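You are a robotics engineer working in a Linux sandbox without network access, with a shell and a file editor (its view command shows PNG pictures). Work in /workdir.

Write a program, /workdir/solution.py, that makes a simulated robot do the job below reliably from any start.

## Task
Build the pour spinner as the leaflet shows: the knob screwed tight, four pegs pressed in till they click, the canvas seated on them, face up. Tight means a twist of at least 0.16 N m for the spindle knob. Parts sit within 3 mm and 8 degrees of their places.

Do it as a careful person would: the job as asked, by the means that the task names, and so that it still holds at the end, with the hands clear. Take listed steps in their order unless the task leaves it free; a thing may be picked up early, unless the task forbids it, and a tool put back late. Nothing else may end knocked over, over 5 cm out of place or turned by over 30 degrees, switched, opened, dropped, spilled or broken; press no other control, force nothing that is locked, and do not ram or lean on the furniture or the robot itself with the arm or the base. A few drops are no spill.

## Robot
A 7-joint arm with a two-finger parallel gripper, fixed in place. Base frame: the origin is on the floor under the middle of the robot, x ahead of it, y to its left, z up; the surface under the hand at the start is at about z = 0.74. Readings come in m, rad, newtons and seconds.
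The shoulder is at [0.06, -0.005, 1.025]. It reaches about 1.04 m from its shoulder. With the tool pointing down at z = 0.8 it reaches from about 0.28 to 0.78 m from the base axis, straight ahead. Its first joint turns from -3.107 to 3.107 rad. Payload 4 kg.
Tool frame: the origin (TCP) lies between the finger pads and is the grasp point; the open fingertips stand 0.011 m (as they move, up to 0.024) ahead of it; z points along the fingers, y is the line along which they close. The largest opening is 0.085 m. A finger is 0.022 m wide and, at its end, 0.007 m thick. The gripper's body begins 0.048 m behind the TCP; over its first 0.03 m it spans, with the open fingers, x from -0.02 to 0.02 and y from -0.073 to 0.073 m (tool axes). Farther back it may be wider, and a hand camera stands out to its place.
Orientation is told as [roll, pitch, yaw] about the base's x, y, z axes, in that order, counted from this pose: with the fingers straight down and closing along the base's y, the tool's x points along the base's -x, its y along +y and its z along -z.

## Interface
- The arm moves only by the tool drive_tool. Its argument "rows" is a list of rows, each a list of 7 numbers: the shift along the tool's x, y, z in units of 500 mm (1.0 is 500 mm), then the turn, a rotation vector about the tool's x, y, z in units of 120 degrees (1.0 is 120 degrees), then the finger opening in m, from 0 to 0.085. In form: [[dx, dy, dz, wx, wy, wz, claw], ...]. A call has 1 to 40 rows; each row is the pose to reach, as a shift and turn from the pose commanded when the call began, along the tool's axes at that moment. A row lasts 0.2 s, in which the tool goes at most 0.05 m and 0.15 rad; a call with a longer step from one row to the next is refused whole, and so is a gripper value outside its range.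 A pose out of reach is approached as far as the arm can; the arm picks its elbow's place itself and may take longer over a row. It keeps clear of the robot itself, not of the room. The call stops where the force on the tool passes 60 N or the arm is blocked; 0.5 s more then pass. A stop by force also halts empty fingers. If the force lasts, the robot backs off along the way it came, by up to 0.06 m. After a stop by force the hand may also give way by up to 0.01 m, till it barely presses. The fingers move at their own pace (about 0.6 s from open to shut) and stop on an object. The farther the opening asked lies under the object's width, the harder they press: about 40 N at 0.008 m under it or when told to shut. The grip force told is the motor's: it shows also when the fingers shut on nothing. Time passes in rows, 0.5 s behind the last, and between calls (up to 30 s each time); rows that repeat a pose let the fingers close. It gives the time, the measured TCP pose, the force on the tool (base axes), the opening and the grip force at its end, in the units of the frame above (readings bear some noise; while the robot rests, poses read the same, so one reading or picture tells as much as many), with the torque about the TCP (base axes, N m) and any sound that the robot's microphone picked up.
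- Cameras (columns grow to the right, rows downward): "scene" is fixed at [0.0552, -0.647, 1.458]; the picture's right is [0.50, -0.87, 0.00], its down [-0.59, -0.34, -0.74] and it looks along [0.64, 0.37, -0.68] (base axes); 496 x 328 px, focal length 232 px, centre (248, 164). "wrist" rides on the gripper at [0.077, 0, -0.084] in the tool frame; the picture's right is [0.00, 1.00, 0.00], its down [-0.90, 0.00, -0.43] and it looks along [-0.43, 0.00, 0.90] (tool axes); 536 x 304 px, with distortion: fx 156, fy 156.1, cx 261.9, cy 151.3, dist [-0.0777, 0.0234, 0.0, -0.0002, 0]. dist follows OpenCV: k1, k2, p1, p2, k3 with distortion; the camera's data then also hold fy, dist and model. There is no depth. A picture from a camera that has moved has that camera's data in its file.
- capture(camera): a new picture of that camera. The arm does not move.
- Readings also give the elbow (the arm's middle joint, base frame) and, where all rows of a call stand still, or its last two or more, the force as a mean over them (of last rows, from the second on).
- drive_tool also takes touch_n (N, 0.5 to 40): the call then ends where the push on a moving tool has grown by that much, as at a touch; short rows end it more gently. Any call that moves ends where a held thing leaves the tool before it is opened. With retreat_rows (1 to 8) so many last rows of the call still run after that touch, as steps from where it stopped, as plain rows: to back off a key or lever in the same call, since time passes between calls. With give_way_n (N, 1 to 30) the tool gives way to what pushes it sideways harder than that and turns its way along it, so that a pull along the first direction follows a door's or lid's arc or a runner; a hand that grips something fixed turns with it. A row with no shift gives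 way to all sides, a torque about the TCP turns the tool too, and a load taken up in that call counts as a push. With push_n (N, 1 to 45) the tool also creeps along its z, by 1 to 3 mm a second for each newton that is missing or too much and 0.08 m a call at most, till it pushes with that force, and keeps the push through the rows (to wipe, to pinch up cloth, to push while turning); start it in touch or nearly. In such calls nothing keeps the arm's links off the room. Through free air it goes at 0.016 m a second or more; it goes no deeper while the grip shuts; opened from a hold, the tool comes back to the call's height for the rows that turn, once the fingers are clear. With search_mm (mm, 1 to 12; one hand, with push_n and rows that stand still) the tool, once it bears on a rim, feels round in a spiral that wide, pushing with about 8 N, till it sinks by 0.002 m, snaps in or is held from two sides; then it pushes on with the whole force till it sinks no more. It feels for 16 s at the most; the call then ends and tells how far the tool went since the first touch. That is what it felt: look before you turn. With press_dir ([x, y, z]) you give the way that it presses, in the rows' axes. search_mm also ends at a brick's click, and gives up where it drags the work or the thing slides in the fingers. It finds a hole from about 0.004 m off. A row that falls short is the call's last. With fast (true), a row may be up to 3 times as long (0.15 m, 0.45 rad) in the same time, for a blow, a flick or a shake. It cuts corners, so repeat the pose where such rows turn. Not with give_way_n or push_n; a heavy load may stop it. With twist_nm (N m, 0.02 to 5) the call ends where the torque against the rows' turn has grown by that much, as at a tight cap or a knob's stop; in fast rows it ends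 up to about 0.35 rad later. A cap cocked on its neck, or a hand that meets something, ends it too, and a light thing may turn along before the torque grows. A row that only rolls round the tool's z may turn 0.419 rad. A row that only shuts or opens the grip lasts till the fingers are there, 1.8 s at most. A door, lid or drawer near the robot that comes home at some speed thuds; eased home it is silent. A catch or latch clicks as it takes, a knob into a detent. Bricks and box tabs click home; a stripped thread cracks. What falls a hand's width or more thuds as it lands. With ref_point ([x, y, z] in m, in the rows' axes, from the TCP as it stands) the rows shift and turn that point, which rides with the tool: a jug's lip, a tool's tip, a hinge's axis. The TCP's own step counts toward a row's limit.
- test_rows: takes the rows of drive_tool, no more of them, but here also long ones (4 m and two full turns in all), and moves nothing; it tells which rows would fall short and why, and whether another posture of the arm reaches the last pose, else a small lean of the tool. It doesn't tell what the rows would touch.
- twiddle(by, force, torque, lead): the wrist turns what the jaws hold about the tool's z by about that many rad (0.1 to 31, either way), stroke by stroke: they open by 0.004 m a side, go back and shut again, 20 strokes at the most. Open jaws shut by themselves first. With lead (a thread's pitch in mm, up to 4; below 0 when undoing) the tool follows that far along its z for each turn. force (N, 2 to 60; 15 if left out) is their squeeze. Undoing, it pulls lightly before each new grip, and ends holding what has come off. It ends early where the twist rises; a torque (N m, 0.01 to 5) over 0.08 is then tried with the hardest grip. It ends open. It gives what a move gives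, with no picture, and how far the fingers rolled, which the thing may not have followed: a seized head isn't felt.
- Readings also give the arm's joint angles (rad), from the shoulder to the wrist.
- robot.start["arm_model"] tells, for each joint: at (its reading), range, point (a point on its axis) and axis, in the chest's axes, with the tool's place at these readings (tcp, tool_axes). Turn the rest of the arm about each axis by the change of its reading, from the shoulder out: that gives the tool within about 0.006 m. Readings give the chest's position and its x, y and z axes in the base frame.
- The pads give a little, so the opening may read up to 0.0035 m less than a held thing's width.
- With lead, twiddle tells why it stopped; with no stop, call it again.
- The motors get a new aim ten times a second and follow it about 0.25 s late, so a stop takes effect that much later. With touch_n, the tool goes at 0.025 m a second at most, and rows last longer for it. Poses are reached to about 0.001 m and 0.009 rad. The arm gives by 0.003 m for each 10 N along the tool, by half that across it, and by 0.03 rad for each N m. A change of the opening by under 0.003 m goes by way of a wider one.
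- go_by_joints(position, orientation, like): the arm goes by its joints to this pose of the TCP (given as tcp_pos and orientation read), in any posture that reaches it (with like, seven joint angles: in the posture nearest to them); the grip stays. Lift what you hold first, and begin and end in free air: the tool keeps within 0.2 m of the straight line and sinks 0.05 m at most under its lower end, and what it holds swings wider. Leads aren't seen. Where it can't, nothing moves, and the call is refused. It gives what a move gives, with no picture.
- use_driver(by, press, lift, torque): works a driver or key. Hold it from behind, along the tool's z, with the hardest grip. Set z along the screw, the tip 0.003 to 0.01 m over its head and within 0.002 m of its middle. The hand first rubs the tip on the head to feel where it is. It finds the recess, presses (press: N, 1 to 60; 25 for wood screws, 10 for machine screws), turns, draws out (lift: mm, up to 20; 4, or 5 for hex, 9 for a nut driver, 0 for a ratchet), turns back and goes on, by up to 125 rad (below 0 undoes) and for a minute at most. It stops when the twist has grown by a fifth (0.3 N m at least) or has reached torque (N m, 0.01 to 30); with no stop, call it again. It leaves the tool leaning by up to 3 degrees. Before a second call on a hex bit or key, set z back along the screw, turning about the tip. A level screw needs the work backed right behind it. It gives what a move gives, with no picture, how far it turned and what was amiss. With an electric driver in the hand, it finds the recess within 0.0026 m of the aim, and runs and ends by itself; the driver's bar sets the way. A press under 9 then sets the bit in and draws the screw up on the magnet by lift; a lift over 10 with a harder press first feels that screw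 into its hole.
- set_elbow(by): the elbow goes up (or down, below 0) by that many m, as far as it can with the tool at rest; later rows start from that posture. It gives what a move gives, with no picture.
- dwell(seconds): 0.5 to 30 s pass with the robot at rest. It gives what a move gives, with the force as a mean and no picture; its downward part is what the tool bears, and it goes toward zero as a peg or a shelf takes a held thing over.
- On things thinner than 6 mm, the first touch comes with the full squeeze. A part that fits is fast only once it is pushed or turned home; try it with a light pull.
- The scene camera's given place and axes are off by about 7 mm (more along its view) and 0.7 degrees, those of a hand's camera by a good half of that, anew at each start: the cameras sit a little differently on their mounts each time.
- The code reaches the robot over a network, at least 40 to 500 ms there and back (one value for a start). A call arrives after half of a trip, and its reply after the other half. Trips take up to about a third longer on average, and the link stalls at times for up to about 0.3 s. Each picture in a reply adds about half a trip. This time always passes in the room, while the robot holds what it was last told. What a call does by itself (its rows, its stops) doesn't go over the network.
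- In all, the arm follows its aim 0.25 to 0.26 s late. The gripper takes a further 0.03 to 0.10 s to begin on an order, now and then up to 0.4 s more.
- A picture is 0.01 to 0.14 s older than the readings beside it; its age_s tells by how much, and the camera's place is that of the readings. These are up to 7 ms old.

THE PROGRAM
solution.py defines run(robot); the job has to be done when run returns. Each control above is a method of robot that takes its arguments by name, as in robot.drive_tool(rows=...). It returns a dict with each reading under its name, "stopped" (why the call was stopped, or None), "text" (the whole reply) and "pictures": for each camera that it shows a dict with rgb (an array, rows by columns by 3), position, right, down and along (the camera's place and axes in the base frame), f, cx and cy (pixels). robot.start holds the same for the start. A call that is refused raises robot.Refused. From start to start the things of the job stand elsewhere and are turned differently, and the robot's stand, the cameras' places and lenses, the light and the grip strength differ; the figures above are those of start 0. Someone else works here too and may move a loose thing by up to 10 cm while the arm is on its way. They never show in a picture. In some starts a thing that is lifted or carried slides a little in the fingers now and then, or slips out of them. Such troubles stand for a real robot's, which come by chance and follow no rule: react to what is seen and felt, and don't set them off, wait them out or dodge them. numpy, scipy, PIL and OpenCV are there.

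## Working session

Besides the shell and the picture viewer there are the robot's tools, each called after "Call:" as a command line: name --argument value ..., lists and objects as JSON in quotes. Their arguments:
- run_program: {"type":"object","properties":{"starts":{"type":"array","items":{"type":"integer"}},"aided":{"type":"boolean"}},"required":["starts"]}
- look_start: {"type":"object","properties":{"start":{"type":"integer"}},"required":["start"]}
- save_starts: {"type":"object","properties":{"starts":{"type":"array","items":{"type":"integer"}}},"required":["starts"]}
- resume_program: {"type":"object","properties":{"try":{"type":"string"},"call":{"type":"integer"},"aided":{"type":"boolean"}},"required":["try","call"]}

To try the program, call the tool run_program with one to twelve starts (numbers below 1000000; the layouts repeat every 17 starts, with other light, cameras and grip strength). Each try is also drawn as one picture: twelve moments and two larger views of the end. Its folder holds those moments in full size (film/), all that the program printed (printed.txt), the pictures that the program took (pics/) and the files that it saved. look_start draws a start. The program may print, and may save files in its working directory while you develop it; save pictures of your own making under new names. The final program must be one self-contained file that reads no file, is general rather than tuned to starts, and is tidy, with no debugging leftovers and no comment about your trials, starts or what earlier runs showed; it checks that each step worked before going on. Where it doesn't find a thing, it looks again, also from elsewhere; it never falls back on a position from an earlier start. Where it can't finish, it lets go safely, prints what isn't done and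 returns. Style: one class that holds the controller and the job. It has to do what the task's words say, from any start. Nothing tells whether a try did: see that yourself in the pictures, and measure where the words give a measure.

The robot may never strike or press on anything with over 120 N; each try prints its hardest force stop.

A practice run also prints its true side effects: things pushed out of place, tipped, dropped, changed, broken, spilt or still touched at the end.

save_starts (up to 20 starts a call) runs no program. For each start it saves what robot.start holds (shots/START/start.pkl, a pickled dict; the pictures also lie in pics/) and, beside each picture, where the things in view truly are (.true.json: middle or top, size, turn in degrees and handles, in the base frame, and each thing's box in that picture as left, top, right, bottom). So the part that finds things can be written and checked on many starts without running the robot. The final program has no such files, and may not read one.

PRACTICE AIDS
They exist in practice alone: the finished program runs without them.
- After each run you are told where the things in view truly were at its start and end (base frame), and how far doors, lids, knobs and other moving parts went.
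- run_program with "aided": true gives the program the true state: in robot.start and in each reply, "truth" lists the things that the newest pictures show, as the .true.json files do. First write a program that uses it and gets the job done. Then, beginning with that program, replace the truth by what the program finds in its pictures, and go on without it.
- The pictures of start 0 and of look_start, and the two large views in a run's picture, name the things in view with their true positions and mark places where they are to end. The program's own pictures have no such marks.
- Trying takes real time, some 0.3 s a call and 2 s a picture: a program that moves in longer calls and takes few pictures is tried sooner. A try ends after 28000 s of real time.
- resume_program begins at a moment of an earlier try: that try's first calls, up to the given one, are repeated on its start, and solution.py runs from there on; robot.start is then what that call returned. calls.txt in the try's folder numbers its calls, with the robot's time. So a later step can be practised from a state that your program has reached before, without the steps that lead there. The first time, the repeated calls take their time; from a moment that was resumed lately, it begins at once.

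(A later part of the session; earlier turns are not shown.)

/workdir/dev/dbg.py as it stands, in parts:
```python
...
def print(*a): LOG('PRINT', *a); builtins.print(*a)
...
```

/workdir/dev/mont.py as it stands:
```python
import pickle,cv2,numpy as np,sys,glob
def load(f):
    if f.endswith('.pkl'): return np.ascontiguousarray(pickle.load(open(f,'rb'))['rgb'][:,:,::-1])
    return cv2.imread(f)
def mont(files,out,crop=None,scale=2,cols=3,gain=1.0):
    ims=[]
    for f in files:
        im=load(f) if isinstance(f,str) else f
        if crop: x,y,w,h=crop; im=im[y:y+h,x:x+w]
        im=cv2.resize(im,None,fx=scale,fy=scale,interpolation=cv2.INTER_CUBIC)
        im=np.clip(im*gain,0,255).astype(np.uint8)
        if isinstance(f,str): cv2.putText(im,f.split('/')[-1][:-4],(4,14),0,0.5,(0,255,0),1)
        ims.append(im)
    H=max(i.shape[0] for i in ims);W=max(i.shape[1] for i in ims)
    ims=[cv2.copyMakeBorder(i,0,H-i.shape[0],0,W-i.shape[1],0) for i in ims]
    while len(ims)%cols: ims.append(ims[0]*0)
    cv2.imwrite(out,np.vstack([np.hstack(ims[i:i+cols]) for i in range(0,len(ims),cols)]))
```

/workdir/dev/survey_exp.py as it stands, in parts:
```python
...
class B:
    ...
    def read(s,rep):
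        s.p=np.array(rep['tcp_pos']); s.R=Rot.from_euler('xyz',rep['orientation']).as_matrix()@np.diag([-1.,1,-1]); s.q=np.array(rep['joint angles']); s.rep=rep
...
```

```bash
cd /workdir; cat src/e_find.py src/f_plan.py; cat dev/dbg.py; cat dev/lib.py
```

```text
# ---------------------------------------------------------------- finding things

def row_of(xs, ys, z):
    return np.array([[x, y, z] for x in xs for y in ys])


def lying(position, yaw):
    """A peg on its side, its middle over `position` and its nub toward `yaw`."""
    axes = turn(yaw * UP) @ turn([0, np.radians(83.7), 0])
    return frame(position + 0.007 * UP - 0.0275 * heading(yaw), axes)


def peg_profile():
    half = [(0, 0.0038), (0.009, 0.0038), (0.009, 0.008), (0.036, 0.008), (0.045, 0.012),
            (0.045, 0.0048), (0.055, 0.0036)]
    path = [(z - 0.0275, r, 0.01) for z, r in half + [(z, -r) for z, r in half[::-1]] + half[:1]]
    return shape(lines=list(pairs(path)), pitch=0.0015)


def look_of(name, level, face, tint, least, yaws=(0.0,), drawn=None, pose=upright, beside=None):
    """How a thing shows: the height of its clearest edges, spots on its top and their tint,
    the least score that counts, the turns to try, and spots beside it that are darker."""
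    return Record(name=name, level=level, face=face, tint=tint, least=least, yaws=yaws,
                  drawn=drawn or SHAPES[name], pose=pose, beside=beside)


HALF_TURN = np.arange(45) * np.pi / 45
ARM_FACE = row_of((-0.06, -0.04, -0.02, 0.02, 0.04, 0.06), (-0.004, 0.004), 0.014)
PEG_AXIS = np.outer((0.014, 0.02, 0.026, 0.032, 0.038), UP)
LOOKS = {
    "bearing": look_of("bearing", 0.011, ring_of(0.0117, 0.011), "red", 0.38),
    "hub": look_of("hub", 0.014, ring_of(0.017, 0.014), "black", 0.45),
    "blue arm": look_of("blue arm", 0.014, ARM_FACE, "blue", 0.5, HALF_TURN),
    "orange arm": look_of("orange arm", 0.014, ARM_FACE, "orange", 0.5, HALF_TURN),
    "collar": look_of("collar", 0.010, ring_of(0.009, 0.010), "brass", 0.42),
    "knob": look_of("knob", 0.012, ring_of(0.009, 0.0175), "black", 0.48),
    "peg": look_of("peg", 0.045, ring_of(0.0085, 0.045), "white", 0.38),
    "lying peg": look_of("peg", 0.010, PEG_AXIS, "white", 0.28, np.arange(30) * np.pi / 15, peg_profile(),
                         lying, np.r_[PEG_AXIS[:4] + (0, 0.013, 0), PEG_AXIS[:4] - (0, 0.013, 0)]),
    "canvas": look_of("canvas", 0.016, row_of((-0.05, 0, 0.05), (-0.05, 0, 0.05), 0.016), "white", 0.55,
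                      HALF_TURN[:23]),
    "rack": look_of("rack", 0.016, row_of((-0.09, -0.05, 0, 0.05, 0.09), (-0.008, 0.008), 0.016), "wood", 0.45,
                    HALF_TURN),
}


def above(value, low, high):
    return np.clip((value - low) / (high - low), 0, 1)


def tint_match(colour, tint):
    """How well colours (as multiples of the bare table's) fit a tint, from 0 to 1."""
    r, g, b = np.moveaxis(np.log(np.maximum(colour, 0) + 0.04), -1, 0)
    vivid = np.maximum(np.maximum(r, g), b) - np.minimum(np.minimum(r, g), b)
    if tint == "red":
        return above(r - g, 0.08, 0.3) * above(g - b, 0.7, 0.35)
    if tint == "black":
        return above(g, -0.25, -0.65) * above(vivid, 0.7, 0.4)
    if tint == "blue":
        return above(b - r, 0.35, 0.7) * above(g - r, 0.1, 0.3)
    if tint == "orange":
        return above(r - g, 0.2, 0.42) * above(r - b, 0.45, 0.8)
    if tint == "brass":
        return above(g - b, 0.15, 0.45) * above(r - g, 0.65, 0.4) * above(r - g, -0.15, 0)
    if tint == "wood":
        return above(r - b, 0.15, 0.35) * above(r - g, 0.5, 0.3)
    if tint == "vivid":
        return above(vivid, 0.7, 1.1)
    return above(vivid, 0.45, 0.25) * above(g, -1.3, -0.7)


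def colours_at(views, points):
    pixels = [project(view, points) for view in views]
    return np.vstack([sample(view.rgb, p)[sample(view.clear, p) > 0.99] for view, p in zip(views, pixels)])


def face_tint(views, look, pose, grey):
    """How well the thing's top has its colour in the pictures that show it."""
    colours = colours_at(views, carry(pose, look.face))
    if len(colours) < 3:
        return 0.0
    tint = float(tint_match(colours / grey, look.tint).mean())
    if look.beside is not None:
        beside = colours_at(views, carry(pose, look.beside))
        tint *= above(np.log((colours.mean() + 9) / (beside.mean() + 9)), 0.02, 0.15) if len(beside) else 0
    return tint


def nearest_views(views, point, count):
    """The pictures that show a point from nearest."""
    showing = [view for view in views if sample(view.clear, project(view, point[None]))[0] > 0.99]
    return sorted(showing, key=lambda view: length(view.eye - point))[:count]


def mean_over(level, image, points):
    """For every place on a level, the image's mean at these points around it."""
    spots = np.round(points[:, :2] / level.cell).astype(int)
    half = np.abs(spots).max()
    padded = cv2.copyMakeBorder(image, half, half, half, half, cv2.BORDER_REPLICATE)
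    return sum(padded[i:i + image.shape[0], j:j + image.shape[1]] for i, j in spots + half) / len(spots)


def candidates(views, look, area, floor, grey, count, allowed):
    """Things of one look that stand on a floor within an area, fitted and rated."""
    level = overhead(views, area, floor + look.level)
    tinted = tint_match(level.colour / grey, look.tint).astype(np.float32)
    light = np.log(level.colour[..., 1] + 9)
    best, best_yaw = np.zeros(tinted.shape), np.zeros(tinted.shape)
    for yaw in look.yaws:
        pose = look.pose(np.zeros(3), yaw)
        colour = mean_over(level, tinted, carry(pose, look.face))
        if look.beside is not None:
            colour *= above(mean_over(level, light, carry(pose, look.face))
                            - mean_over(level, light, carry(pose, look.beside)), 0.02, 0.15)
        score = match(level, look.drawn, look.level, yaw) * (0.15 + 0.85 * colour)
        best_yaw[score > best] = yaw
        best = np.maximum(best, score)
    best *= allowed(level.grid)
    found = []
    for spot in peaks(best, count, 8, 0.12):
        showing = nearest_views(views, level.grid[spot], 5) or views
        start = look.pose(np.array([*level.grid[spot][:2], floor]), best_yaw[spot])
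        result = fit(showing, SHAPES[look.name], start, (0.003, 0.003, 0, 0, 0, 0.1 * (len(look.yaws) > 1)),
                     reaches=(2.5, 2, 1.5))
        score = np.sqrt(result.support * best[spot] * face_tint(showing, look, result.pose, grey))
        found.append(Record(body=SHAPES[look.name], look=look, pose=result.pose, floor=floor, score=score))
    return [thing for thing in found if thing.score > look.least]


def find_tray(views, area):
    level = overhead(views, area, TABLE + TRAY_RIM, 0.005)
    for spot in peaks(match(level, SHAPES["tray"], TRAY_RIM), 1, 1, 0.55):
        start = upright([*level.grid[spot][:2], TABLE])
        return fit(views, SHAPES["tray"], start, (0.01, 0.01, 0, 0, 0, 0)).pose
    return None


def find_leaflet(views, tray):
    """The leaflet that leans behind the tray, found by its long lower edge."""
    x, y = tray[:2]
    level = overhead(views, (x + TRAY_RADIUS, x + 0.34, y - 0.45, y + 0.45), TABLE + 0.004, 0.003)
    foot = shape(lines=[((0, -0.21, 0), (0, 0.21, 0))], pitch=0.003)
    found = []
    for yaw in np.arange(-0.2, 0.21, 0.0125):
        score = match(level, foot, 0, yaw)
        found += [(score[spot], yaw, level.grid[spot]) for spot in peaks(score, 1, 1, 0.25)]
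    fits = []
    for _, yaw, middle in sorted(found, key=lambda entry: -entry[0])[:2]:
        for aside in np.arange(-0.03, 0.031, 0.01):
            start = upright(middle, yaw) @ frame((0, aside, 0), turn([0, LEAFLET_LEAN - np.pi / 2, 0]))
            fits.append(fit(nearest_views(views, middle, 4) or views, SHAPES["leaflet"],
                            start @ frame((0.1565, 0, -0.004)), (0.01, 0.01, 0, 0, 0, 0.03), reaches=(4, 3, 2)))
    return max(fits, key=lambda result: result.support).pose if fits else None


def find_bottles(views, area, grey):
    """The paint bottles: vivid patches wider than any part, each standing at its patch's near end."""
    level = overhead(views, area, TABLE + 0.01, 0.004)
    vivid = ((tint_match(level.colour / grey, "vivid") > 0.5) & (level.cover > 0.1)).astype(np.uint8)
    wide = cv2.erode(vivid, cv2.getStructuringElement(cv2.MORPH_ELLIPSE, (9, 9)), borderValue=0)
    count, labels = cv2.connectedComponents(wide)
    feet = [min(level.grid[labels == label], key=lambda p: length(p[:2])) for label in range(1, count)]
    return [upright([*foot[:2] + 0.01 * unit(foot[:2]), TABLE]) for foot in feet]


# ---------------------------------------------------------------- reach, room and grips

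UPPER_ARM, FOREARM, WRIST_TO_TCP, FULL_STRETCH = 0.4208, 0.3143, 0.3095, 0.730
GROOVE = 0.007
CORNER_DEPTH = 0.021  # any deeper, the lower finger would meet the peg under that corner


def hand_cloud(width):
    """Points on the hand (tool frame): the pads, and all the rest with camera and wrist."""
    tip = tip_ahead(width)
    pad = np.array([[x, width / 2 + y, tip - z] for x in np.linspace(-0.011, 0.011, 5)
                    for y in (0, 0.0035, 0.007) for z in (0, 0.005, 0.01, 0.016, 0.023, 0.03, 0.037)])
    camera = corners((0.035, -0.03, -0.125), (0.097, 0.03, -0.075))
    rest = [(piece[i] + piece[j]) / 2 for piece in hand_pieces(width)[1:4] + [camera * (1, 1, 1)]
            for i in range(len(piece)) for j in range(i % 2, i + 1, 2)]
    rest += [point for z, radius in ((-0.075, 0.038), (-0.11, 0.042), (-0.15, 0.046), (-0.2, 0.048),
                                     (-0.26, 0.05), (-0.31, 0.06)) for point in ring_of(radius, z)]
    rest = np.unique(np.round(np.r_[rest, np.array(rest) * (1, -1, 1)] / 0.003), axis=0) * 0.003
    return np.r_[pad, pad * (1, -1, 1)], rest


def posture(shoulder, tool):
    """With the elbow up: the stretch from shoulder to wrist, the wrist's bend and the hand's roll."""
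    span = tool[:3, 3] - WRIST_TO_TCP * tool[:3, 2] - shoulder
    stretch, along = length(span), unit(span)
    across = unit(np.cross(UP, along))
    cosine = np.clip((UPPER_ARM ** 2 + stretch ** 2 - FOREARM ** 2) / (2 * UPPER_ARM * stretch), -1, 1)
    forearm = unit(span - UPPER_ARM * (cosine * along + np.sqrt(1 - cosine ** 2) * np.cross(along, across)))
    hinge = unit(np.cross(forearm, tool[:3, 2]))
    hinge = hinge if hinge @ across > -0.5 else -hinge
    roll = np.arctan2(np.cross(hinge, tool[:3, 1]) @ tool[:3, 2], -hinge @ tool[:3, 1])
    return stretch, float(np.arccos(np.clip(forearm @ tool[:3, 2], -1, 1))), float(roll)


def strain(shoulder, tool):
    """How awkward a pose is for the arm: 0 at ease, infinite out of reach."""
    stretch, bend, roll = posture(shoulder, tool)
    if not 0.26 < stretch < FULL_STRETCH or bend > 2.0 or abs(roll) > 2.6:
        return np.inf
    return float(above(stretch, 0.70, 0.74) + above(stretch, 0.34, 0.24) + 2 * above(bend, 0.35, 0)
                 + above(bend, 1.8, 2.1) + 0.06 * roll ** 2 + above(abs(roll), 2.0, 2.6))


def between(start, goal, share, long_way=False):
    """The pose part of the way from start to goal, with lean and twist blended apart."""
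    leans = [swing(-UP, pose[:3, 2]) for pose in (start, goal)]
    first, last = (bearing_of(turn(-lean) @ pose[:3, 0]) for lean, pose in zip(leans, (start, goal)))
    twist = wrap(last - first)
    twist -= 2 * np.pi * np.sign(twist) * long_way
    return frame(start[:3, 3] + share * (goal - start)[:3, 3],
                 turn(leans[0] + share * (leans[1] - leans[0])) @ hand(first + share * twist))


def steps(start, goal, pace=0.045, long_way=False):
    """Poses from start to goal, each within one row of the one before."""
    probes = [between(start, goal, share, long_way) for share in np.linspace(0, 1, 9)]
    angle = 8 * max(length(rotvec_of(inverse(a) @ b)) for a, b in pairs(probes))
    count = int(max(length((goal - start)[:3, 3]) / pace, angle / 0.135)) + 1
    return [between(start, goal, (k + 1) / count, long_way) for k in range(count)]


def backed(tool, by):
    return shifted(tool, -by * tool[:3, 2])


def grip_at(point, axes, on_pad, width, spare, floor, cost):
    """A grip that has `point` at a spot on the pads (across, from the tip), clear of the floor."""
    tool = frame(point - axes @ (on_pad[0], 0, tip_ahead(width) - on_pad[1]), axes)
    tips = [(x, way * (w / 2 + y), tip_ahead(w)) for x in (-0.011, 0.011) for way in (-1, 1)
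            for y in (0, 0.007) for w in (width, width + 2 * spare)]
    rise = max(0.0, floor + 0.0015 - carry(tool, tips)[:, 2].min())
    tool = shifted(tool, rise * UP)
    return Record(entry=tool, tool=tool, width=width, opening=width + 2 * spare, askew=abs(axes[2, 1]) > 0.05,
                  carried=np.eye(4), cost=cost + 120 * max(0.0, 0.008 - spare))


def squared(thing, in_hand):
    """A thing's pose in the hand once the closing pads have lined it up and centred it."""
    middle = thing.body.points[:, 2].max() / 2 * UP
    long_axis = in_hand[:3, 2 if thing.look.name == "peg" else 0]
    if len(thing.look.yaws) > 1 and abs(long_axis[1]) < 0.7:
        in_hand = turned(in_hand, swing(long_axis, unit(long_axis * (1, 0, 1))), carry(in_hand, middle))
    return shifted(in_hand, (0, -carry(in_hand, middle)[1], 0))


def corner_grip(canvas, slant, side, slope, tipping):
    """A pinch on the canvas's corner at (-x, +y), from a bearing `slant` right of its x axis.

    Low over the table the hand enters at a `slope`; its lower finger then tips the canvas up about
    the far edge of its rest until it lies parallel with the pads. `carried` is that motion, in which
    the canvas also slides a little: away from a flat finger, down a steep one.
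    """
    ahead, across, edge = heading(-slant), side * heading(-slant - np.pi / 2), np.array([1.0, 0, 0])
    tip = np.array([-0.075, 0.075, 0.008]) + CORNER_DEPTH * heading(-np.pi / 4)
    level = frame(tip - tip_ahead(0.016) * ahead, np.array([across, np.cross(ahead, across), ahead]).T)
    opening = (0.016 + 0.023 * np.sin(slope)) / np.cos(slope) + (0.009 if slope else 0.014)
    under = (opening - 0.016) / 2 - (0.004 if slope else 0.007)
    entry = shifted(level, under * UP + (tip_ahead(0.016) - tip_ahead(opening)) * ahead)
    entry = turned(entry, slope * edge, np.array([0, 0.075, 0]))
    tipped = canvas @ turned(np.eye(4), tipping * edge, np.array([0, -0.03, 0]))
    pushed = frame(np.interp(np.degrees(slope), (0, 25, 35, 45), (0.001, 0.003, 0.002, -0.004)) * ahead)
    return Record(entry=canvas @ entry, tool=tipped @ level, width=0.013, opening=opening, askew=False,
                  carried=tipped @ pushed @ inverse(canvas),
                  cost=5 * tipping + slope + 2 * abs(slant - np.pi / 4))


def grips_for(thing):
    """The ways to take a thing that suit its shape, each with a cost; not yet checked for room."""
    name, pose, floor = thing.look.name, thing.pose, thing.floor
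    leans, twists = np.radians([0, 8, 16, 24, 32, 40, -8, -16, -24]), np.arange(24) * np.pi / 12
    if name == "canvas":
        for slant, side in product(np.radians([30, 38, 45, 52, 60]), (1, -1)):
            for corner in np.arange(4) * np.pi / 2:
                yield corner_grip(pose @ upright((0, 0, 0), corner), slant, side, 0, 0)
            for slope, tipping in product(np.radians([25, 30, 35, 45]), np.radians([12, 16, 20, 24, 28])):
                near_left = pose @ upright((0, 0, 0), -np.pi / 2 * round(bearing_of(pose[:3, 0]) / (np.pi / 2)))
                yield corner_grip(near_left, slant, side, slope, tipping)
    elif name.endswith("arm"):
        for way, spare in product((0, np.pi), (0.008, 0.004)):
            twist = bearing_of(pose[:3, 0]) + way
            for offset, lean, roll in product((0.028, 0.045, -0.028, -0.045), leans, (0, -0.2, 0.2)):
                axes = turn(roll * heading(twist)) @ hand(twist, lean, twist)
                point = pose[:3, 3] - (offset + 0.012 * np.sign(offset) * abs(lean)) * heading(twist)
                yield grip_at(point, axes, (0, 0), 0.022, spare, floor,
                              1.5 * abs(lean) + 15 * abs(roll) + 0.7 * (offset < 0) + 0.8 * (abs(offset) > 0.03))
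    elif thing.look is LOOKS["lying peg"]:
        for way, lean, roll, spare in product((0, np.pi), np.radians(range(-40, 61, 10)), (0, -0.25, 0.25),
                                              (0.008, 0.005)):
            twist = bearing_of(pose[:3, 2]) + way
            axes = turn(roll * heading(twist)) @ hand(twist, lean, twist)
            toward_pin = -axes[:, 2] @ pose[:3, 2]
            point = carry(pose, (0.023 if toward_pin > 0.3 else 0.018) * UP) - 0.008 * UP
            yield grip_at(point, axes, (-0.011 * np.clip(3 * lean, -1, 1), 0), 0.016, spare, floor,
                          5 * abs(roll) + abs(toward_pin - 0.6))
    elif name == "peg":
        for twist, lean, spare in product(twists, np.r_[leans, 0.84, 0.96], (0.008, 0.004)):
            flange = carry(pose, FLANGE * UP)
            grip = grip_at(flange, hand(twist, lean, twist), (np.clip(-0.028 * lean, -0.009, 0.009), 0), 0.009,
                           spare, flange[2] - 0.0007, 1.5 * abs(lean))
            grip.askew = abs(lean) > 0.45
            yield grip
    else:
        width = 2 * max(wall[2] for wall in thing.body.walls)
        for twist, lean, spare in product(twists, leans, (0.009, 0.004)):
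            yield grip_at(pose[:3, 3], hand(twist, lean, twist), (-0.011 * np.sin(lean), 0), width, spare, floor,
                          1.5 * abs(lean))


def drags_for(peg):
    """The ways to bear on a lying peg, each with the bearings in which it then follows the fingers:
    any if it sits in the groove between the fingertips, else those along its axis."""
    yaw = bearing_of(peg.pose[:3, 2])
    for along, skew, lean, roll in product((0.014, 0.022, 0.03), np.arange(8) * np.pi / 4,
                                           np.radians(range(-30, 61, 15)), (0, -0.3, 0.3)):
        back, twist, in_groove = carry(peg.pose, along * UP) + 0.007 * UP, yaw + skew, abs(np.sin(skew)) < 0.1
        for aside in (0, -0.002, 0.002) if in_groove else (0,):
            drag = grip_at(back + aside * heading(yaw + np.pi / 2), turn(roll * heading(twist)) @ hand(twist, lean, twist),
                           (-0.011 * np.clip(5 * lean, -1, 1), 0), GROOVE * in_groove, 0, back[2] - 0.002,
                           abs(lean) + 4 * abs(roll) + 200 * abs(aside) + 50 * abs(along - 0.022) + 1 - in_groove)
            drag.bearings = yaw + np.arange(0, 12, 1 if in_groove else 6) * np.pi / 6
            yield drag

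# ======== debugging wrapper (development only) ========
import pickle, builtins, time, traceback, functools
np.set_printoptions(precision=4, suppress=True, linewidth=220)
_log = open('log.txt', 'w')
def LOG(*a): builtins.print(*a, file=_log, flush=True)
def print(*a): LOG('PRINT', *a); builtins.print(*a)
_N = {'ball bearing':'bearing','hub disc':'hub','brass collar':'collar','blue spinner arm':'blue arm','orange spinner arm':'orange arm','spindle knob':'knob','canvas peg':'peg','square canvas':'canvas','peg rack':'rack','canvas rest':'rest','spinner base':'tray'}
class Rec:
    def __init__(s, r): s.r = r; s.start = r.start; s.Refused = r.Refused; s.n = 0; s.canvas = False; s.pics = 0; s.truth = r.start.get('truth'); s.f = open('calls.pkl', 'wb'); pickle.dump(r.start, s.f)
    def __getattr__(s, k):
        def f(**kw):
            s.n += 1
            try: rep = getattr(s.r, k)(**kw)
            except s.Refused as e: LOG('REFUSED', k, e); raise
            pickle.dump((k, kw, rep), s.f); s.f.flush()
            if k == 'capture': s.truth = rep.get('truth'); s.pics += 1
            else:
                odd = {a: b for a, b in rep.items() if not a.startswith('stopped') and a not in ('mean force','tcp_pos','orientation','ft_force','moment','grip_width','gripper_force','stops so far','time_s','text','pictures','truth','joint angles','elbow','chest position','chest axes',"joints allow a turn about the tool's z of")}
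                LOG(f'    #{s.n}', k[:5], len(kw.get('rows', ())), {a: b for a, b in kw.items() if a != 'rows'} or '', rep.get('tcp_pos'), 'F', rep.get('ft_force'), rep.get('moment') if 'touch_n' in kw or s.canvas else '', 'w', rep.get('grip_width'), 't', rep.get('time_s'), (rep.get('stopped') or '')[:70], odd or '')
            return rep
        return f
def true_of(b, name, pose):
    kind = 'peg' if name.startswith('peg') else name
    h = SHAPES[kind].points[:, 2].max() if kind != 'tray' else 0.09
    c = carry(pose, h / 2 * UP)
    L = [t for t in b.robot.truth or [] if _N.get(t['name']) == kind]
    if not L: return f'{name} at {c.round(4)} tilt {np.degrees(tilt_of(pose)):.1f}'
    t = min(L, key=lambda t: length(np.array(t['centre']) - c)); e = (c - np.array(t['centre']) - 0.0005 * UP) * 1000
    y = f" yawerr {np.degrees(wrap(bearing_of(pose[:3,0])-np.radians(t['yaw']),np.pi/2)):.1f}" if kind.endswith('arm') or kind == 'canvas' else ''
    return f"{name} true {t['centre']} err {e.round(1)} tilt {np.degrees(tilt_of(pose)):.1f}/{t['tilt']}{y}"
_fit = fit; _last = [None]
def fit(*a, **k): r = _fit(*a, **k); _last[0] = r; return r
def sup(): return f'sup {_last[0].support:.2f}/{_last[0].seen:.0f}'
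def hook(name, after=None, before=None):
    if not hasattr(SpinnerBuilder, name): return
    f = getattr(SpinnerBuilder, name)
    def g(s, *a, **k):
        if before: LOG(before(s, *a))
        t0 = time.process_time(); r = f(s, *a, **k); dt = time.process_time() - t0
        if after: LOG(after(s, r, *a), f'[{dt:.0f}s]' if dt > 3 else '')
        return r
    setattr(SpinnerBuilder, name, g)
def _look(s, r):
    pickle.dump(dict(things={k: v.pose for k, v in s.things.items()}, held=s.held and (s.held.name, s.held.pose), truth=s.robot.truth, grey=s.grey, mount=s.mount, tool=s.tool, width=s.width, call=s.robot.n, done=list(s.done)), open(f'v{s.robot.pics:03d}.pkl', 'wb'))
    return f'  look v{s.robot.pics} #{s.robot.n}' + (' ' + true_of(s, 'canvas', s.tool @ s.held.pose) if s.held and s.held.name == 'canvas' else '')
hook('look', _look)
hook('survey', lambda s, r: 'SURVEY mount ' + str((s.mount[:3, 3] * 1000).round(1)) + '\n' + '\n'.join(f'  {k} {t.pose[:3,3].round(3)} {getattr(t,"score",0):.2f}' for k, t in s.things.items()))
hook('confirm', lambda s, r, n, v: f'  confirm {r} {sup()} ' + true_of(s, n, s.things[n].pose))
hook('check_in_hand', lambda s, r, v: f'  in hand {sup()} {(s.held.pose[:3,3]*1000).round(1)} ' + true_of(s, s.held.name, s.tool @ s.held.pose), lambda s, v: f'  prior         {(s.held.pose[:3,3]*1000).round(1)} ' + true_of(s, s.held.name, s.tool @ s.held.pose))
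hook('find_spindle', lambda s, r, v: f'  spindle {sup()} {r[:2]} ' + true_of(s, 'tray', s.things['tray'].pose))
hook('find_rotor', lambda s, r, v: f'  rotor {r} {sup()} yaw {np.degrees(bearing_of(s.things["blue arm"].pose[:3,0])):.1f} ' + true_of(s, 'blue arm', s.things['blue arm'].pose))
hook('height_on_spindle', lambda s, r, n, v: f'  height {r and round(r*1000,1)} ' + true_of(s, n, s.things[n].pose))
hook('choose_grip', lambda s, r, n, *a: f'  grip {n} NONE' if r[0] is None else f'  grip {n} direct {r[1]} cost {r[0].cost:.2f} lean {np.degrees(tilt_of(-r[0].tool)):.0f} open {r[0].opening:.3f} posture {np.round(posture(s.shoulder,r[0].tool),2)}')
hook('spot', lambda s, r, n, *a: f'  spot {n} {[(t.pose[:3,3].round(3),round(t.score,2),round(tilt_of(t.pose),1)) for t in r]}')
hook('touch', lambda s, r, *a: f'  touch {r}' + (f' z {(s.tool@s.held.pose)[2,3]-TABLE:.4f}' if s.held else ''))
hook('measure_canvas', lambda s, r: f'  seated {r[1]} off {((s.things["canvas"].pose-s.things["tray"].pose)[:3,3]*1000-105*UP).round(1)} ' + true_of(s, 'canvas', s.things['canvas'].pose))
hook('feel_in', lambda s, r, *a: f'  feel {r} clicks {s.clicks}' + (f' z {s.held_pose()[2,3]-TABLE:.4f}' if s.held else ''))
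hook('twist_knob', lambda s, r, *a: f'  twist {r}')
hook('grasp', lambda s, r, *a: f'  grasp {r} w {s.width}')
for _n in ('make_room', 'turn_rotor', 'drag', 'nudge_canvas', 'inspect_rotor', 'stack', 'press_peg', 'search', 'put_down', 'by_joints', 'lay_canvas'): hook(_n, None, lambda s, *a, n=_n: f'== {n} {a[0] if a and isinstance(a[0],str) else ""} #{s.robot.n}')
_lc = SpinnerBuilder.lay_canvas
def lay_canvas(s, n): s.robot.canvas = True; return _lc(s, n)
SpinnerBuilder.lay_canvas = lay_canvas
def run(robot):
    b = SpinnerBuilder(Rec(robot))
    try: b.build()
    except Exception: LOG(traceback.format_exc()); raise
    LOG('END', b.done, 'cpu', time.process_time())
import sys,pickle,json,glob,time,os
exec(compile(''.join(open(f).read() for f in sorted(glob.glob('/workdir/src/[a-y]_*.py'))),'all.py','exec'))
sys.path.insert(0,'/workdir/dev')
from mont import mont
np.set_printoptions(precision=4, suppress=True, linewidth=200)
def V(pic):
    if isinstance(pic,str): pic=pickle.load(open(pic,'rb'))
    v=make_view(pic,frame(pic['tcp'],pic['R']) if 'dist' in pic else None,pic.get('width') or 0.085); v.truth=pic.get('truth'); return v
def mount_of(x): x=np.array(x)*1e-3; return frame(x[:3],turn(x[3:6]))
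M0=mount_of([-1.74,0.7,6.99,1.04,1.08,2.84])
def draw(v,things,scale=5,pad=12,gamma=0.7,size=None):
    U=[sight_lines(v,b,p)[1] for b,p in things]
    A=np.vstack(U+[project(v,things[0][1][:3,3][None])]); lo=np.floor(A.min(0)-pad).astype(int); hi=np.ceil(A.max(0)+pad).astype(int)
    if size: scale=size/max(hi-lo)
    M=np.array([[scale,0,-lo[0]*scale],[0,scale,-lo[1]*scale]],float)
    im=cv2.warpAffine(v.rgb[:,:,::-1],M,tuple(((hi-lo)*scale).astype(int).tolist()),flags=cv2.INTER_CUBIC)
    im=(np.clip(im/255,0,1)**gamma*255).astype(np.uint8)
    for u in U:
        for q in np.round((u-lo)*scale).astype(int): cv2.rectangle(im,tuple(q.tolist()),tuple((q+(scale>3)).tolist()),(0,255,0),-1)
    return im
NAMES={'ball bearing':'bearing','hub disc':'hub','brass collar':'collar','blue spinner arm':'blue arm','orange spinner arm':'orange arm','spindle knob':'knob','canvas peg':'peg','square canvas':'canvas','peg rack':'rack','canvas rest':'rest','spinner base':'tray'}
def surveys():
    D=pickle.load(open('/workdir/dev/surveys.pkl','rb'))
    for n,d in D.items():
        d['vs']=[mounted(V(p),d['M']) for p in d['pics'] if p['cam']=='wrist']
        d['area']=(0.26,0.98,d['T'][1]-0.52,d['T'][1]+0.62)
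    return D
def top(im): return np.ascontiguousarray(np.clip(im[::-1,::-1,::-1],0,255).astype(np.uint8))
def load_run(run):
    d=sorted(glob.glob(f'/workdir/runs/{run}*'))[-1]; f=open(d+'/calls.pkl','rb'); out=[pickle.load(f)]
    try:
        while True: out.append(pickle.load(f))
    except EOFError: pass
    return d,out
def look_at(run,v):
    d,calls=load_run(run); st=pickle.load(open(f'{d}/v{v:03d}.pkl','rb'))
    view=mounted(make_view(calls[st['call']][2]['pictures']['wrist'],st['tool'],st['width']),st['mount'])
    return view,st
def builder(st):
    b=SpinnerBuilder.__new__(SpinnerBuilder); b.shoulder=np.array([0.06,-0.005,1.025]); b.things={}; b.clouds={}; b.done=list(st.get('done',[])); b.held=None; b.handled=set(); b.last_seen={}
    b.grey=st.get('grey'); b.mount=st.get('mount')
    for k,p in st['things'].items():
        kind=k.split()[0] if k.startswith(('peg','bottle')) else k
        t=Record(body=slab(0.33,0.44,0.15) if k=='leaflet' else SHAPES[kind],pose=p,floor=TABLE+0.04*(k=='canvas'))
        if kind in LOOKS: t.look=LOOKS['lying peg' if kind=='peg' and tilt_of(p)>1 else kind]
        b.things[k]=t
    return b
```

```bash
cd /workdir; dev/S 127 150 | grep -n -e PRINT -e '^==' -e DROP -e REFUSED | head -90
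```

```text
30:== stack bearing #22
34:DROP bearing [-0.1357 0.0757 0.1044]
35:PRINT the bearing slipped out of the fingers; trying again
36:== stack bearing #36
37:== search bearing #36
44:== search bearing #54
54:== stack hub #80
58:DROP hub [0.0101 0.0573 0.1048]
59:PRINT the hub slipped out of the fingers; trying again
60:== stack hub #93
61:== search hub #93
73:== stack blue arm #118
83:== stack orange arm #140
94:== stack collar #160
98:DROP collar [-0. 0.0473 0.1074]
99:PRINT the collar slipped out of the fingers; trying again
100:== stack collar #172
101:== search collar #172
108:== make_room collar #176
111:== turn_rotor #178
114:== search collar #188
121:== make_room collar #192
124:== turn_rotor #194
127:== search collar #202
141:== stack knob #223
153:== press_peg peg 1 #243
157:DROP peg 1 [-0.0346 0.0417 0.0811]
158:PRINT the peg 1 slipped out of the fingers; trying again
159:== press_peg peg 1 #254
160:== search peg 1 #254
170:== make_room peg 1 #260
173:== turn_rotor #262
176:== search peg 1 #271
188:== put_down #289
199:== press_peg peg 2 #314
202:== search peg 2 #316
208:== put_down #334
214:DROP peg 2 [-0.0501 -0.0724 0.0821]
215:PRINT the peg 2 slipped out of the fingers; trying again
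216:== by_joints #353
217:== press_peg peg 2 #355
218:== search peg 2 #355
232:== press_peg peg 3 #377
236:DROP peg 3 [-0.0567 0.0022 0.0812]
237:PRINT the peg 3 slipped out of the fingers; trying again
238:== press_peg peg 3 #392
239:== search peg 3 #392
248:== put_down #408
253:== search peg 3 #416
258:== put_down #431
262:== by_joints #439
270:== press_peg peg 4 #462
276:== search peg 4 #476
282:== put_down #492
288:== put_down #508
294:DROP peg 4 [ 0.0345 -0.0303 0.083 ]
295:PRINT the peg 4 slipped out of the fingers; trying again
296:== press_peg peg 4 #528
297:== search peg 4 #528
304:== make_room peg 4 #532
307:== drag #534
309:== search peg 4 #544
316:== make_room peg 4 #548
319:== drag #550
321:== search peg 4 #560
328:== make_room peg 4 #564
331:== drag #566
333:== search peg 4 #574
343:== make_room peg 4 #580
346:== drag #582
348:== search peg 4 #592
358:== make_room peg 4 #598
361:== turn_rotor #600
364:== search peg 4 #607
383:== make_room peg 4 #635
386:== drag #637
388:== search peg 4 #647
395:== make_room peg 4 #651
398:== turn_rotor #654
399:== by_joints #656
400:PRINT the arm could not get to its next place; trying again
401:== press_peg peg 4 #659
403:== make_room peg 4 #659
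406:== turn_rotor #661
407:== by_joints #663
408:PRINT the arm could not get to its next place; trying again
409:== press_peg peg 4 #666
411:== make_room peg 4 #666
414:== turn_rotor #668
415:== by_joints #670
```

```bash
cd /workdir; dev/S 127 170 | sed -n '270,400p' | grep -v -e spindle -e 'rotor True'
```

```text
== press_peg peg 4 #462
 grip peg 4 direct True cost 0.42 lean 16 open 0.025
 confirm True sup 0.44/120 peg 4 true [0.545, -0.582, 0.767] err [1. 1. 0.5] 
 grasp False w 0.025 
 grip peg 4 direct True cost 0.42 lean 16 open 0.025
 confirm False sup 0.18/119 peg 4 true [0.554, -0.598, 0.75] err [-8. 17. 17.5] tilt 0.0/83 
== search peg 4 #476
 spot peg 4 [(([ 0.532, -0.581, 0.748]), (0.52), 1.5)] 
 spot peg 4 [(([ 0.532, -0.58 , 0.748]), (0.52), 1.5)] 
 grip peg 4 direct True cost 0.84 lean 20 open 0.032
 confirm True sup 0.64/169 peg 4 true [0.554, -0.598, 0.75] err [0.1 1.2 0. ] tilt 83.7/83 
 grasp True w 0.0155 
== put_down #492
 in hand sup 0.49/167 [-25. -0.1 13.1] peg 4 true [0.414, -0.42, 0.77] err [-0. 0.4 0.1] tilt 82.9/83 
 touch True z 0.0071 
 grip peg 4 direct True cost 0.04 lean 30 open 0.032
 confirm True sup 0.81/175 peg 4 true [0.413, -0.42, 0.75] err [-0.9 0.7 0. ] tilt 83.7/83 
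 grasp True w 0.0157 
== put_down #508
 in hand sup 0.73/147 [-11. -0. 30.1] peg 4 true [0.411, -0.42, 0.791] err [-0.4 0.4 -0.1] tilt 0.5/0 
 touch True z 0.0001 
 grip peg 4 direct True cost 0.21 lean 8 open 0.025
 confirm True sup 0.55/124 peg 4 true [0.411, -0.42, 0.767] err [-0.2 0.4 0.5] 
 grasp True w 0.0103 
DROP peg 4 [ 0.0345 -0.0303 0.083 ]
PRINT the peg 4 slipped out of the fingers; trying again
== press_peg peg 4 #528
== search peg 4 #528
 spot peg 4 [(([ 0.655, -0.354, 0.759]), (0.6), 1.5)] 
 grip peg 4 NONE 
== make_room peg 4 #532
== drag #534
 touch True 
== search peg 4 #544
 spot peg 4 [(([ 0.628, -0.355, 0.759]), (0.58), 1.5)] [5s]
 grip peg 4 NONE 
== make_room peg 4 #548
== drag #550
 touch True 
== search peg 4 #560
 spot peg 4 [(([ 0.637, -0.358, 0.759]), (0.58), 1.5)] [3s]
 grip peg 4 NONE 
== make_room peg 4 #564
== drag #566
 touch True 
== search peg 4 #574
 spot peg 4 [(([ 0.645, -0.362, 0.759]), (0.52), 1.5)] 
 spot peg 4 [(([ 0.646, -0.362, 0.759]), (0.51), 1.5)] [3s]
 grip peg 4 NONE 
== make_room peg 4 #580
== drag #582
 touch True 
== search peg 4 #592
 spot peg 4 [(([ 0.634, -0.36 , 0.759]), (0.51), 1.5)] [6s]
 spot peg 4 [(([ 0.634, -0.36 , 0.759]), (0.47), 1.5)] [7s]
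 grip peg 4 NONE 
== make_room peg 4 #598
== turn_rotor #600
== search peg 4 #607
 spot peg 4 [(([ 0.634, -0.36 , 0.759]), (0.47), 1.5)] [5s]
 spot peg 4 [(([ 0.634, -0.36 , 0.759]), (0.46), 1.5)] [5s]
 spot peg 4 [(([ 0.634, -0.36 , 0.759]), (0.44), 1.5)] [18s]
 grip peg 4 NONE 
== make_room peg 4 #635
== drag #637
 touch True 
== search peg 4 #647
 spot peg 4 [(([ 0.6 , -0.361, 0.759]), (0.63), 1.5)] [4s]
 grip peg 4 NONE 
== make_room peg 4 #651
== turn_rotor #654
== by_joints #656
PRINT the arm could not get to its next place; trying again
```

```bash
cd /workdir; dev/L 127 all | sed -n '/turn_rotor #654/,/#662/p' | cut -c1-220; ls runs/029_start127 | grep -v pkl; ls runs/029_start127/film
```

```text
calls.txt
film
film.png
log.txt
pics
printed.txt
solution.py
00_0s.png
01_69s.png
02_106s.png
03_134s.png
04_192s.png
05_269s.png
06_379s.png
07_677s.png
08_944s.png
09_1105s.png
10_1305s.png
11_1486s.png
```

```bash
cd /workdir; dev/L 127 all | awk '/turn_rotor +#654/{p=1} p{print; n++} n>16{exit}' | cut -c1-260; sed -n '654,662p' runs/029_start127/calls.txt | cut -c1-400; dev/S 127 170 | sed -n '153,270p' | grep -v -e spindle -e 'rotor True' | grep -e feel -e '==' -e 'in hand' -e grasp
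```

```text
== turn_rotor  #654
    #655 drive 20  [0.485, -0.2645, 0.8999] F [-0.3, 0.4, 0.6]  w 0.0275 t 1412.3  {'out of reach, approached as far as the arm can': 'row 2 (row 2: joint 4 at its end (1 is at the shoulder); short by
    #656 drive 2  [0.5095, -0.2804, 0.8469] F [-0.3, -0.1, 0.7]  w 0.0275 t 1413.4  
== by_joints  #656
    #657 drive 5  [0.5116, -0.2785, 1.0211] F [-0.5, 0.4, -1.3]  w 0.0275 t 1415.8  
    #658 go_by 0 {'position': [0.6017160351177941, -0.3342078606333214, 1.0205000000000002], 'orientation': [-0.004391818636836575, 0.034135024537143455, -2.4802275712628203], 'like': [-0.532834430046
    #659 drive 6  [0.6006, -0.3336, 0.9808] F [-0.7, -0.2, 0.6]  w 0.0275 t 1427.2  {'out of reach, approached as far as the arm can': 'row 2 (row 2: joint 6 at its end (1 is at the shoulder); short b
PRINT the arm could not get to its next place; trying again
== press_peg peg 4 #659
  grip peg 4 NONE 
== make_room peg 4 #659
== inspect_rotor  #659
    #660 drive 14  [0.5927, -0.3075, 0.9283] F [0.3, -0.6, 0.4]  w 0.0851 t 1433.7  
  look v133 #661 
  spindle sup 0.66/849 [ 0.6208 -0.3198] tray true [0.621, -0.32, 0.785] err [-0.2  0.2  0. ] tilt 0.0/0 
  rotor True sup 0.69/509 yaw -15.3 blue arm true [0.621, -0.32, 0.802] err [ 1.7  0.2 -6.6] tilt 84.5/0 yawerr 36.7 
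== turn_rotor  #661
654 1408.7 s capture
655 1412.3 s drive_tool
656 1413.4 s drive_tool
657 1415.8 s drive_tool
658 1425.8 s go_by_joints
659 1427.2 s drive_tool
660 1433.7 s drive_tool
661 1433.8 s capture
662 1438.1 s drive_tool
== press_peg peg 1 #243
 grasp True w 0.0101 
== press_peg peg 1 #254
== search peg 1 #254
== make_room peg 1 #260
== turn_rotor #262
== search peg 1 #271
 grasp True w 0.0152 
== put_down #289
 in hand sup 0.74/164 [-8.6 0.3 35.6] peg 1 true [0.41, -0.42, 0.785] err [-0.9 1.3 2. ] tilt 0.7/3 
 grasp True w 0.0102 
 in hand sup 0.69/97 [ 0.6 -0.3 70.8] peg 1 true [0.644, -0.247, 0.846] err [-0.9 -0.2 0.7] tilt 0.4/1 
 feel True clicks 1 z 0.0570 
== press_peg peg 2 #314
== search peg 2 #316
 grasp True w 0.0155 
== put_down #334
 in hand sup 0.80/128 [-8.8 0.1 35.2] peg 2 true [0.412, -0.422, 0.788] err [-0. 0.4 -0.9] tilt 0.6/2 
 grasp True w 0.0099 
== by_joints #353
== press_peg peg 2 #355
== search peg 2 #355
 grasp True w 0.0097 
 in hand sup 0.65/86 [ 0.4 0.1 70.1] peg 2 true [0.6, -0.392, 0.848] err [0.2 0.2 0.6] tilt 0.2/0 
 feel True clicks 2 z 0.0574 
== press_peg peg 3 #377
 grasp True w 0.0096 
== press_peg peg 3 #392
== search peg 3 #392
 grasp True w 0.0156 
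== put_down #408
 in hand sup 0.78/163 [-9.1 -0.2 35. ] peg 3 true [0.415, -0.418, 0.786] err [0.1 0.4 0.9] tilt 0.0/2 
== search peg 3 #416
 grasp True w 0.0159 
== put_down #431
 in hand sup 0.75/127 [-10.3 0. 34.5] peg 3 true [0.41, -0.42, 0.786] err [ 0.2 -0.1 0.3] tilt 1.3/1 
== by_joints #439
 grasp True w 0.0096 
 in hand sup 0.78/90 [ 0.6 -0.4 69.8] peg 3 true [0.552, -0.3, 0.85] err [-0.7 0.1 0. ] tilt 0.3/0 
 feel True clicks 3 z 0.0571 
== press_peg peg 4 #462
```

View /workdir/runs/029_start127/film.png

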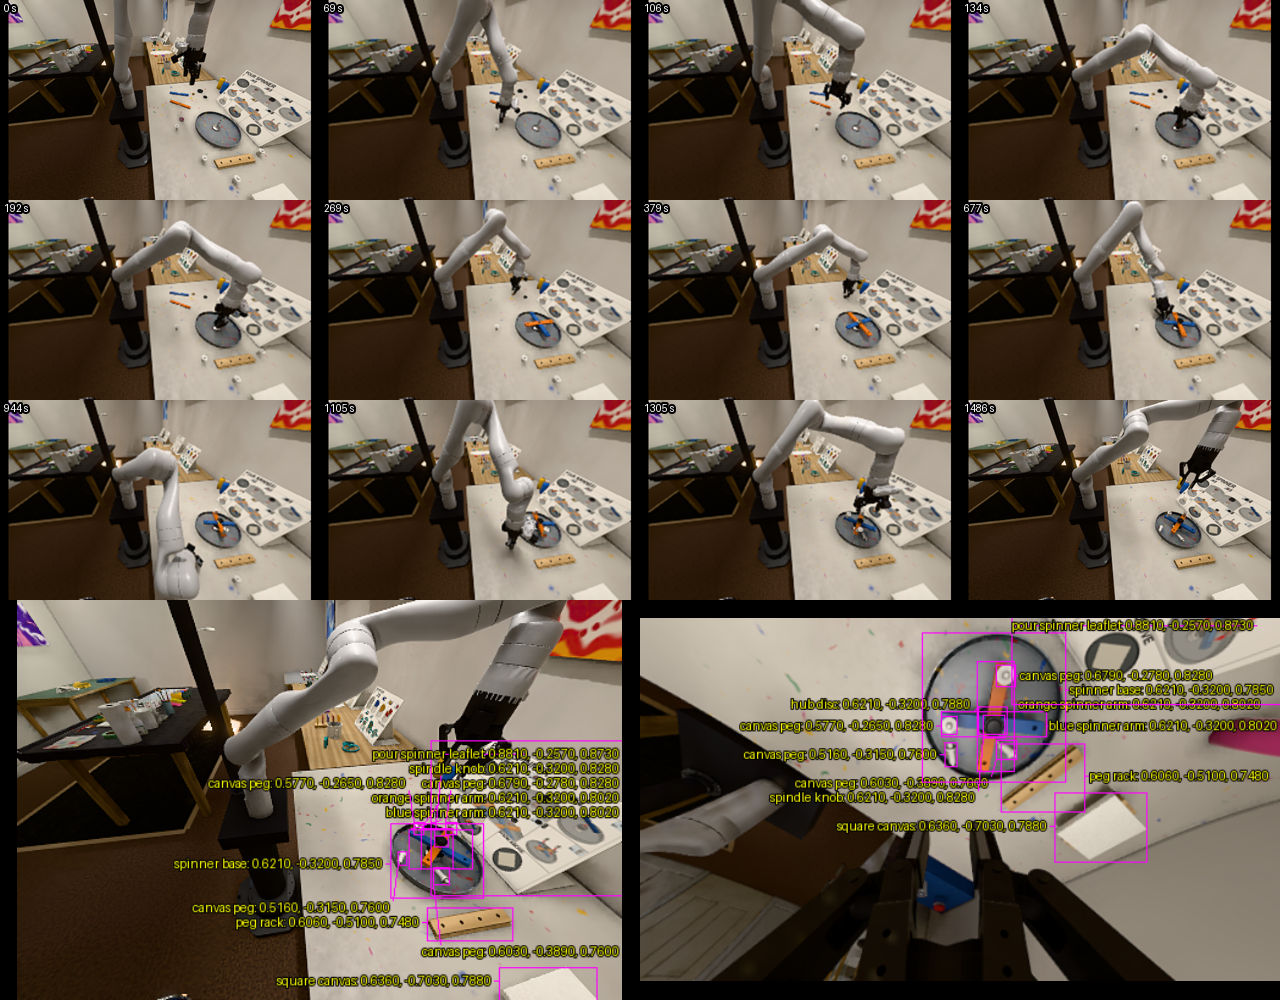

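```bash
cd /workdir; cat > /tmp/t.py <<'E'
exec(open('/workdir/dev/lib.py').read())
d='runs/029_start127'
for v in range(60,135):
    try: st=pickle.load(open(f'{d}/v{v:03d}.pkl','rb'))
    except Exception: continue
    P=[(t['centre'],t['tilt']) for t in st['truth'] if t['name']=='canvas peg']
    R=st['things']['blue arm'][:3,:3]
    if v>=100: print(v,st['call'],'%.1e'%abs(np.linalg.det(R)-1),P)
E
python3 /tmp/t.py | cut -c1-200
```

```text
100 546 5.1e-08 [([0.662, -0.262, 0.828], 2), ([0.632, -0.383, 0.76], 83), ([0.576, -0.384, 0.832], 12), ([0.561, -0.281, 0.828], 4)]
101 548 1.0e-07 [([0.662, -0.262, 0.828], 2), ([0.632, -0.383, 0.76], 83), ([0.576, -0.384, 0.832], 12), ([0.561, -0.281, 0.828], 4)]
102 550 2.0e-07 [([0.662, -0.262, 0.828], 2), ([0.632, -0.383, 0.76], 83), ([0.576, -0.384, 0.832], 12), ([0.561, -0.281, 0.828], 4)]
103 562 4.1e-07 [([0.662, -0.262, 0.828], 2), ([0.636, -0.386, 0.76], 83), ([0.577, -0.384, 0.832], 11), ([0.561, -0.281, 0.828], 4)]
104 564 8.1e-07 [([0.662, -0.262, 0.828], 2), ([0.636, -0.386, 0.76], 83), ([0.577, -0.384, 0.832], 11), ([0.561, -0.281, 0.828], 4)]
105 566 1.6e-06 [([0.662, -0.262, 0.828], 2), ([0.636, -0.386, 0.76], 83), ([0.577, -0.384, 0.832], 11), ([0.561, -0.281, 0.828], 4)]
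106 576 3.2e-06 [([0.662, -0.262, 0.828], 2), ([0.639, -0.39, 0.76], 83), ([0.577, -0.384, 0.832], 11), ([0.561, -0.281, 0.828], 4)]
107 578 6.5e-06 [([0.662, -0.262, 0.828], 2), ([0.639, -0.39, 0.76], 83), ([0.577, -0.384, 0.832], 11), ([0.561, -0.281, 0.828], 4)]
108 580 1.3e-05 [([0.662, -0.262, 0.828], 2), ([0.639, -0.39, 0.76], 83), ([0.577, -0.384, 0.832], 11), ([0.561, -0.281, 0.828], 4)]
109 582 2.6e-05 [([0.662, -0.262, 0.828], 2), ([0.639, -0.39, 0.76], 83), ([0.577, -0.384, 0.832], 11), ([0.561, -0.281, 0.828], 4)]
110 594 5.2e-05 [([0.677, -0.276, 0.828], 2), ([0.627, -0.387, 0.76], 83), ([0.56, -0.374, 0.833], 21), ([0.576, -0.266, 0.828], 4)]
111 596 1.0e-04 [([0.677, -0.276, 0.828], 2), ([0.627, -0.387, 0.76], 83), ([0.56, -0.374, 0.833], 21), ([0.576, -0.266, 0.828], 4)]
112 598 2.1e-04 [([0.677, -0.276, 0.828], 2), ([0.627, -0.387, 0.76], 83), ([0.56, -0.374, 0.833], 21), ([0.576, -0.266, 0.828], 4)]
113 600 4.2e-04 [([0.677, -0.276, 0.828], 2), ([0.627, -0.387, 0.76], 83), ([0.56, -0.374, 0.833], 21), ([0.576, -0.266, 0.828], 4)]
114 607 8.3e-04 [([0.671, -0.268, 0.828], 1), ([0.627, -0.387, 0.76], 83), ([0.569, -0.382, 0.833], 21), ([0.568, -0.273, 0.828], 4)]
115 609 1.7e-03 [([0.671, -0.268, 0.828], 1), ([0.627, -0.387, 0.76], 83), ([0.569, -0.382, 0.833], 21), ([0.568, -0.273, 0.828], 4)]
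116 611 3.3e-03 [([0.671, -0.268, 0.828], 1), ([0.627, -0.387, 0.76], 83), ([0.569, -0.382, 0.833], 21), ([0.568, -0.273, 0.828], 4)]
117 613 6.6e-03 [([0.671, -0.268, 0.828], 1), ([0.627, -0.387, 0.76], 83), ([0.569, -0.382, 0.833], 21), ([0.568, -0.273, 0.828], 4)]
118 615 1.3e-02 [([0.671, -0.268, 0.828], 1), ([0.627, -0.387, 0.76], 83), ([0.569, -0.382, 0.833], 21), ([0.568, -0.273, 0.828], 4)]
119 617 1.3e-02 [([0.671, -0.268, 0.828], 1), ([0.627, -0.387, 0.76], 83), ([0.569, -0.382, 0.833], 21), ([0.568, -0.273, 0.828], 4)]
120 619 2.6e-02 [([0.671, -0.268, 0.828], 1), ([0.627, -0.387, 0.76], 83), ([0.569, -0.382, 0.833], 21), ([0.568, -0.273, 0.828], 4)]
121 621 2.6e-02 [([0.671, -0.268, 0.828], 1), ([0.627, -0.387, 0.76], 83), ([0.569, -0.382, 0.833], 21), ([0.568, -0.273, 0.828], 4)]
122 623 2.6e-02 [([0.671, -0.268, 0.828], 1), ([0.627, -0.387, 0.76], 83), ([0.569, -0.382, 0.833], 21), ([0.568, -0.273, 0.828], 4)]
123 625 5.2e-02 [([0.671, -0.268, 0.828], 1), ([0.627, -0.387, 0.76], 83), ([0.569, -0.382, 0.833], 21), ([0.568, -0.273, 0.828], 4)]
124 627 5.2e-02 [([0.671, -0.268, 0.828], 1), ([0.627, -0.387, 0.76], 83), ([0.569, -0.382, 0.833], 21), ([0.568, -0.273, 0.828], 4)]
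125 629 1.0e-01 [([0.671, -0.268, 0.828], 1), ([0.627, -0.387, 0.76], 83), ([0.569, -0.382, 0.833], 21), ([0.568, -0.273, 0.828], 4)]
126 631 1.0e-01 [([0.671, -0.268, 0.828], 1), ([0.627, -0.387, 0.76], 83), ([0.569, -0.382, 0.833], 21), ([0.568, -0.273, 0.828], 4)]
127 633 1.9e-01 [([0.671, -0.268, 0.828], 1), ([0.627, -0.387, 0.76], 83), ([0.569, -0.382, 0.833], 21), ([0.568, -0.273, 0.828], 4)]
128 635 1.9e-01 [([0.671, -0.268, 0.828], 1), ([0.627, -0.387, 0.76], 83), ([0.569, -0.382, 0.833], 21), ([0.568, -0.273, 0.828], 4)]
129 637 1.9e-01 [([0.671, -0.268, 0.828], 1), ([0.627, -0.387, 0.76], 83), ([0.569, -0.382, 0.833], 21), ([0.568, -0.273, 0.828], 4)]
130 649 3.5e-01 [([0.679, -0.278, 0.828], 1), ([0.603, -0.389, 0.76], 83), ([0.516, -0.315, 0.76], 83), ([0.577, -0.265, 0.828], 4)]
131 651 5.7e-01 [([0.679, -0.278, 0.828], 1), ([0.603, -0.389, 0.76], 83), ([0.516, -0.315, 0.76], 83), ([0.577, -0.265, 0.828], 4)]
132 654 8.2e-01 [([0.679, -0.278, 0.828], 1), ([0.603, -0.389, 0.76], 83), ([0.516, -0.315, 0.76], 83), ([0.577, -0.265, 0.828], 4)]
133 661 9.7e-01 [([0.679, -0.278, 0.828], 1), ([0.603, -0.389, 0.76], 83), ([0.516, -0.315, 0.76], 83), ([0.577, -0.265, 0.828], 4)]
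134 668 1.0e+00 [([0.679, -0.278, 0.828], 1), ([0.603, -0.389, 0.76], 83), ([0.516, -0.315, 0.76], 83), ([0.577, -0.265, 0.828], 4)]
```

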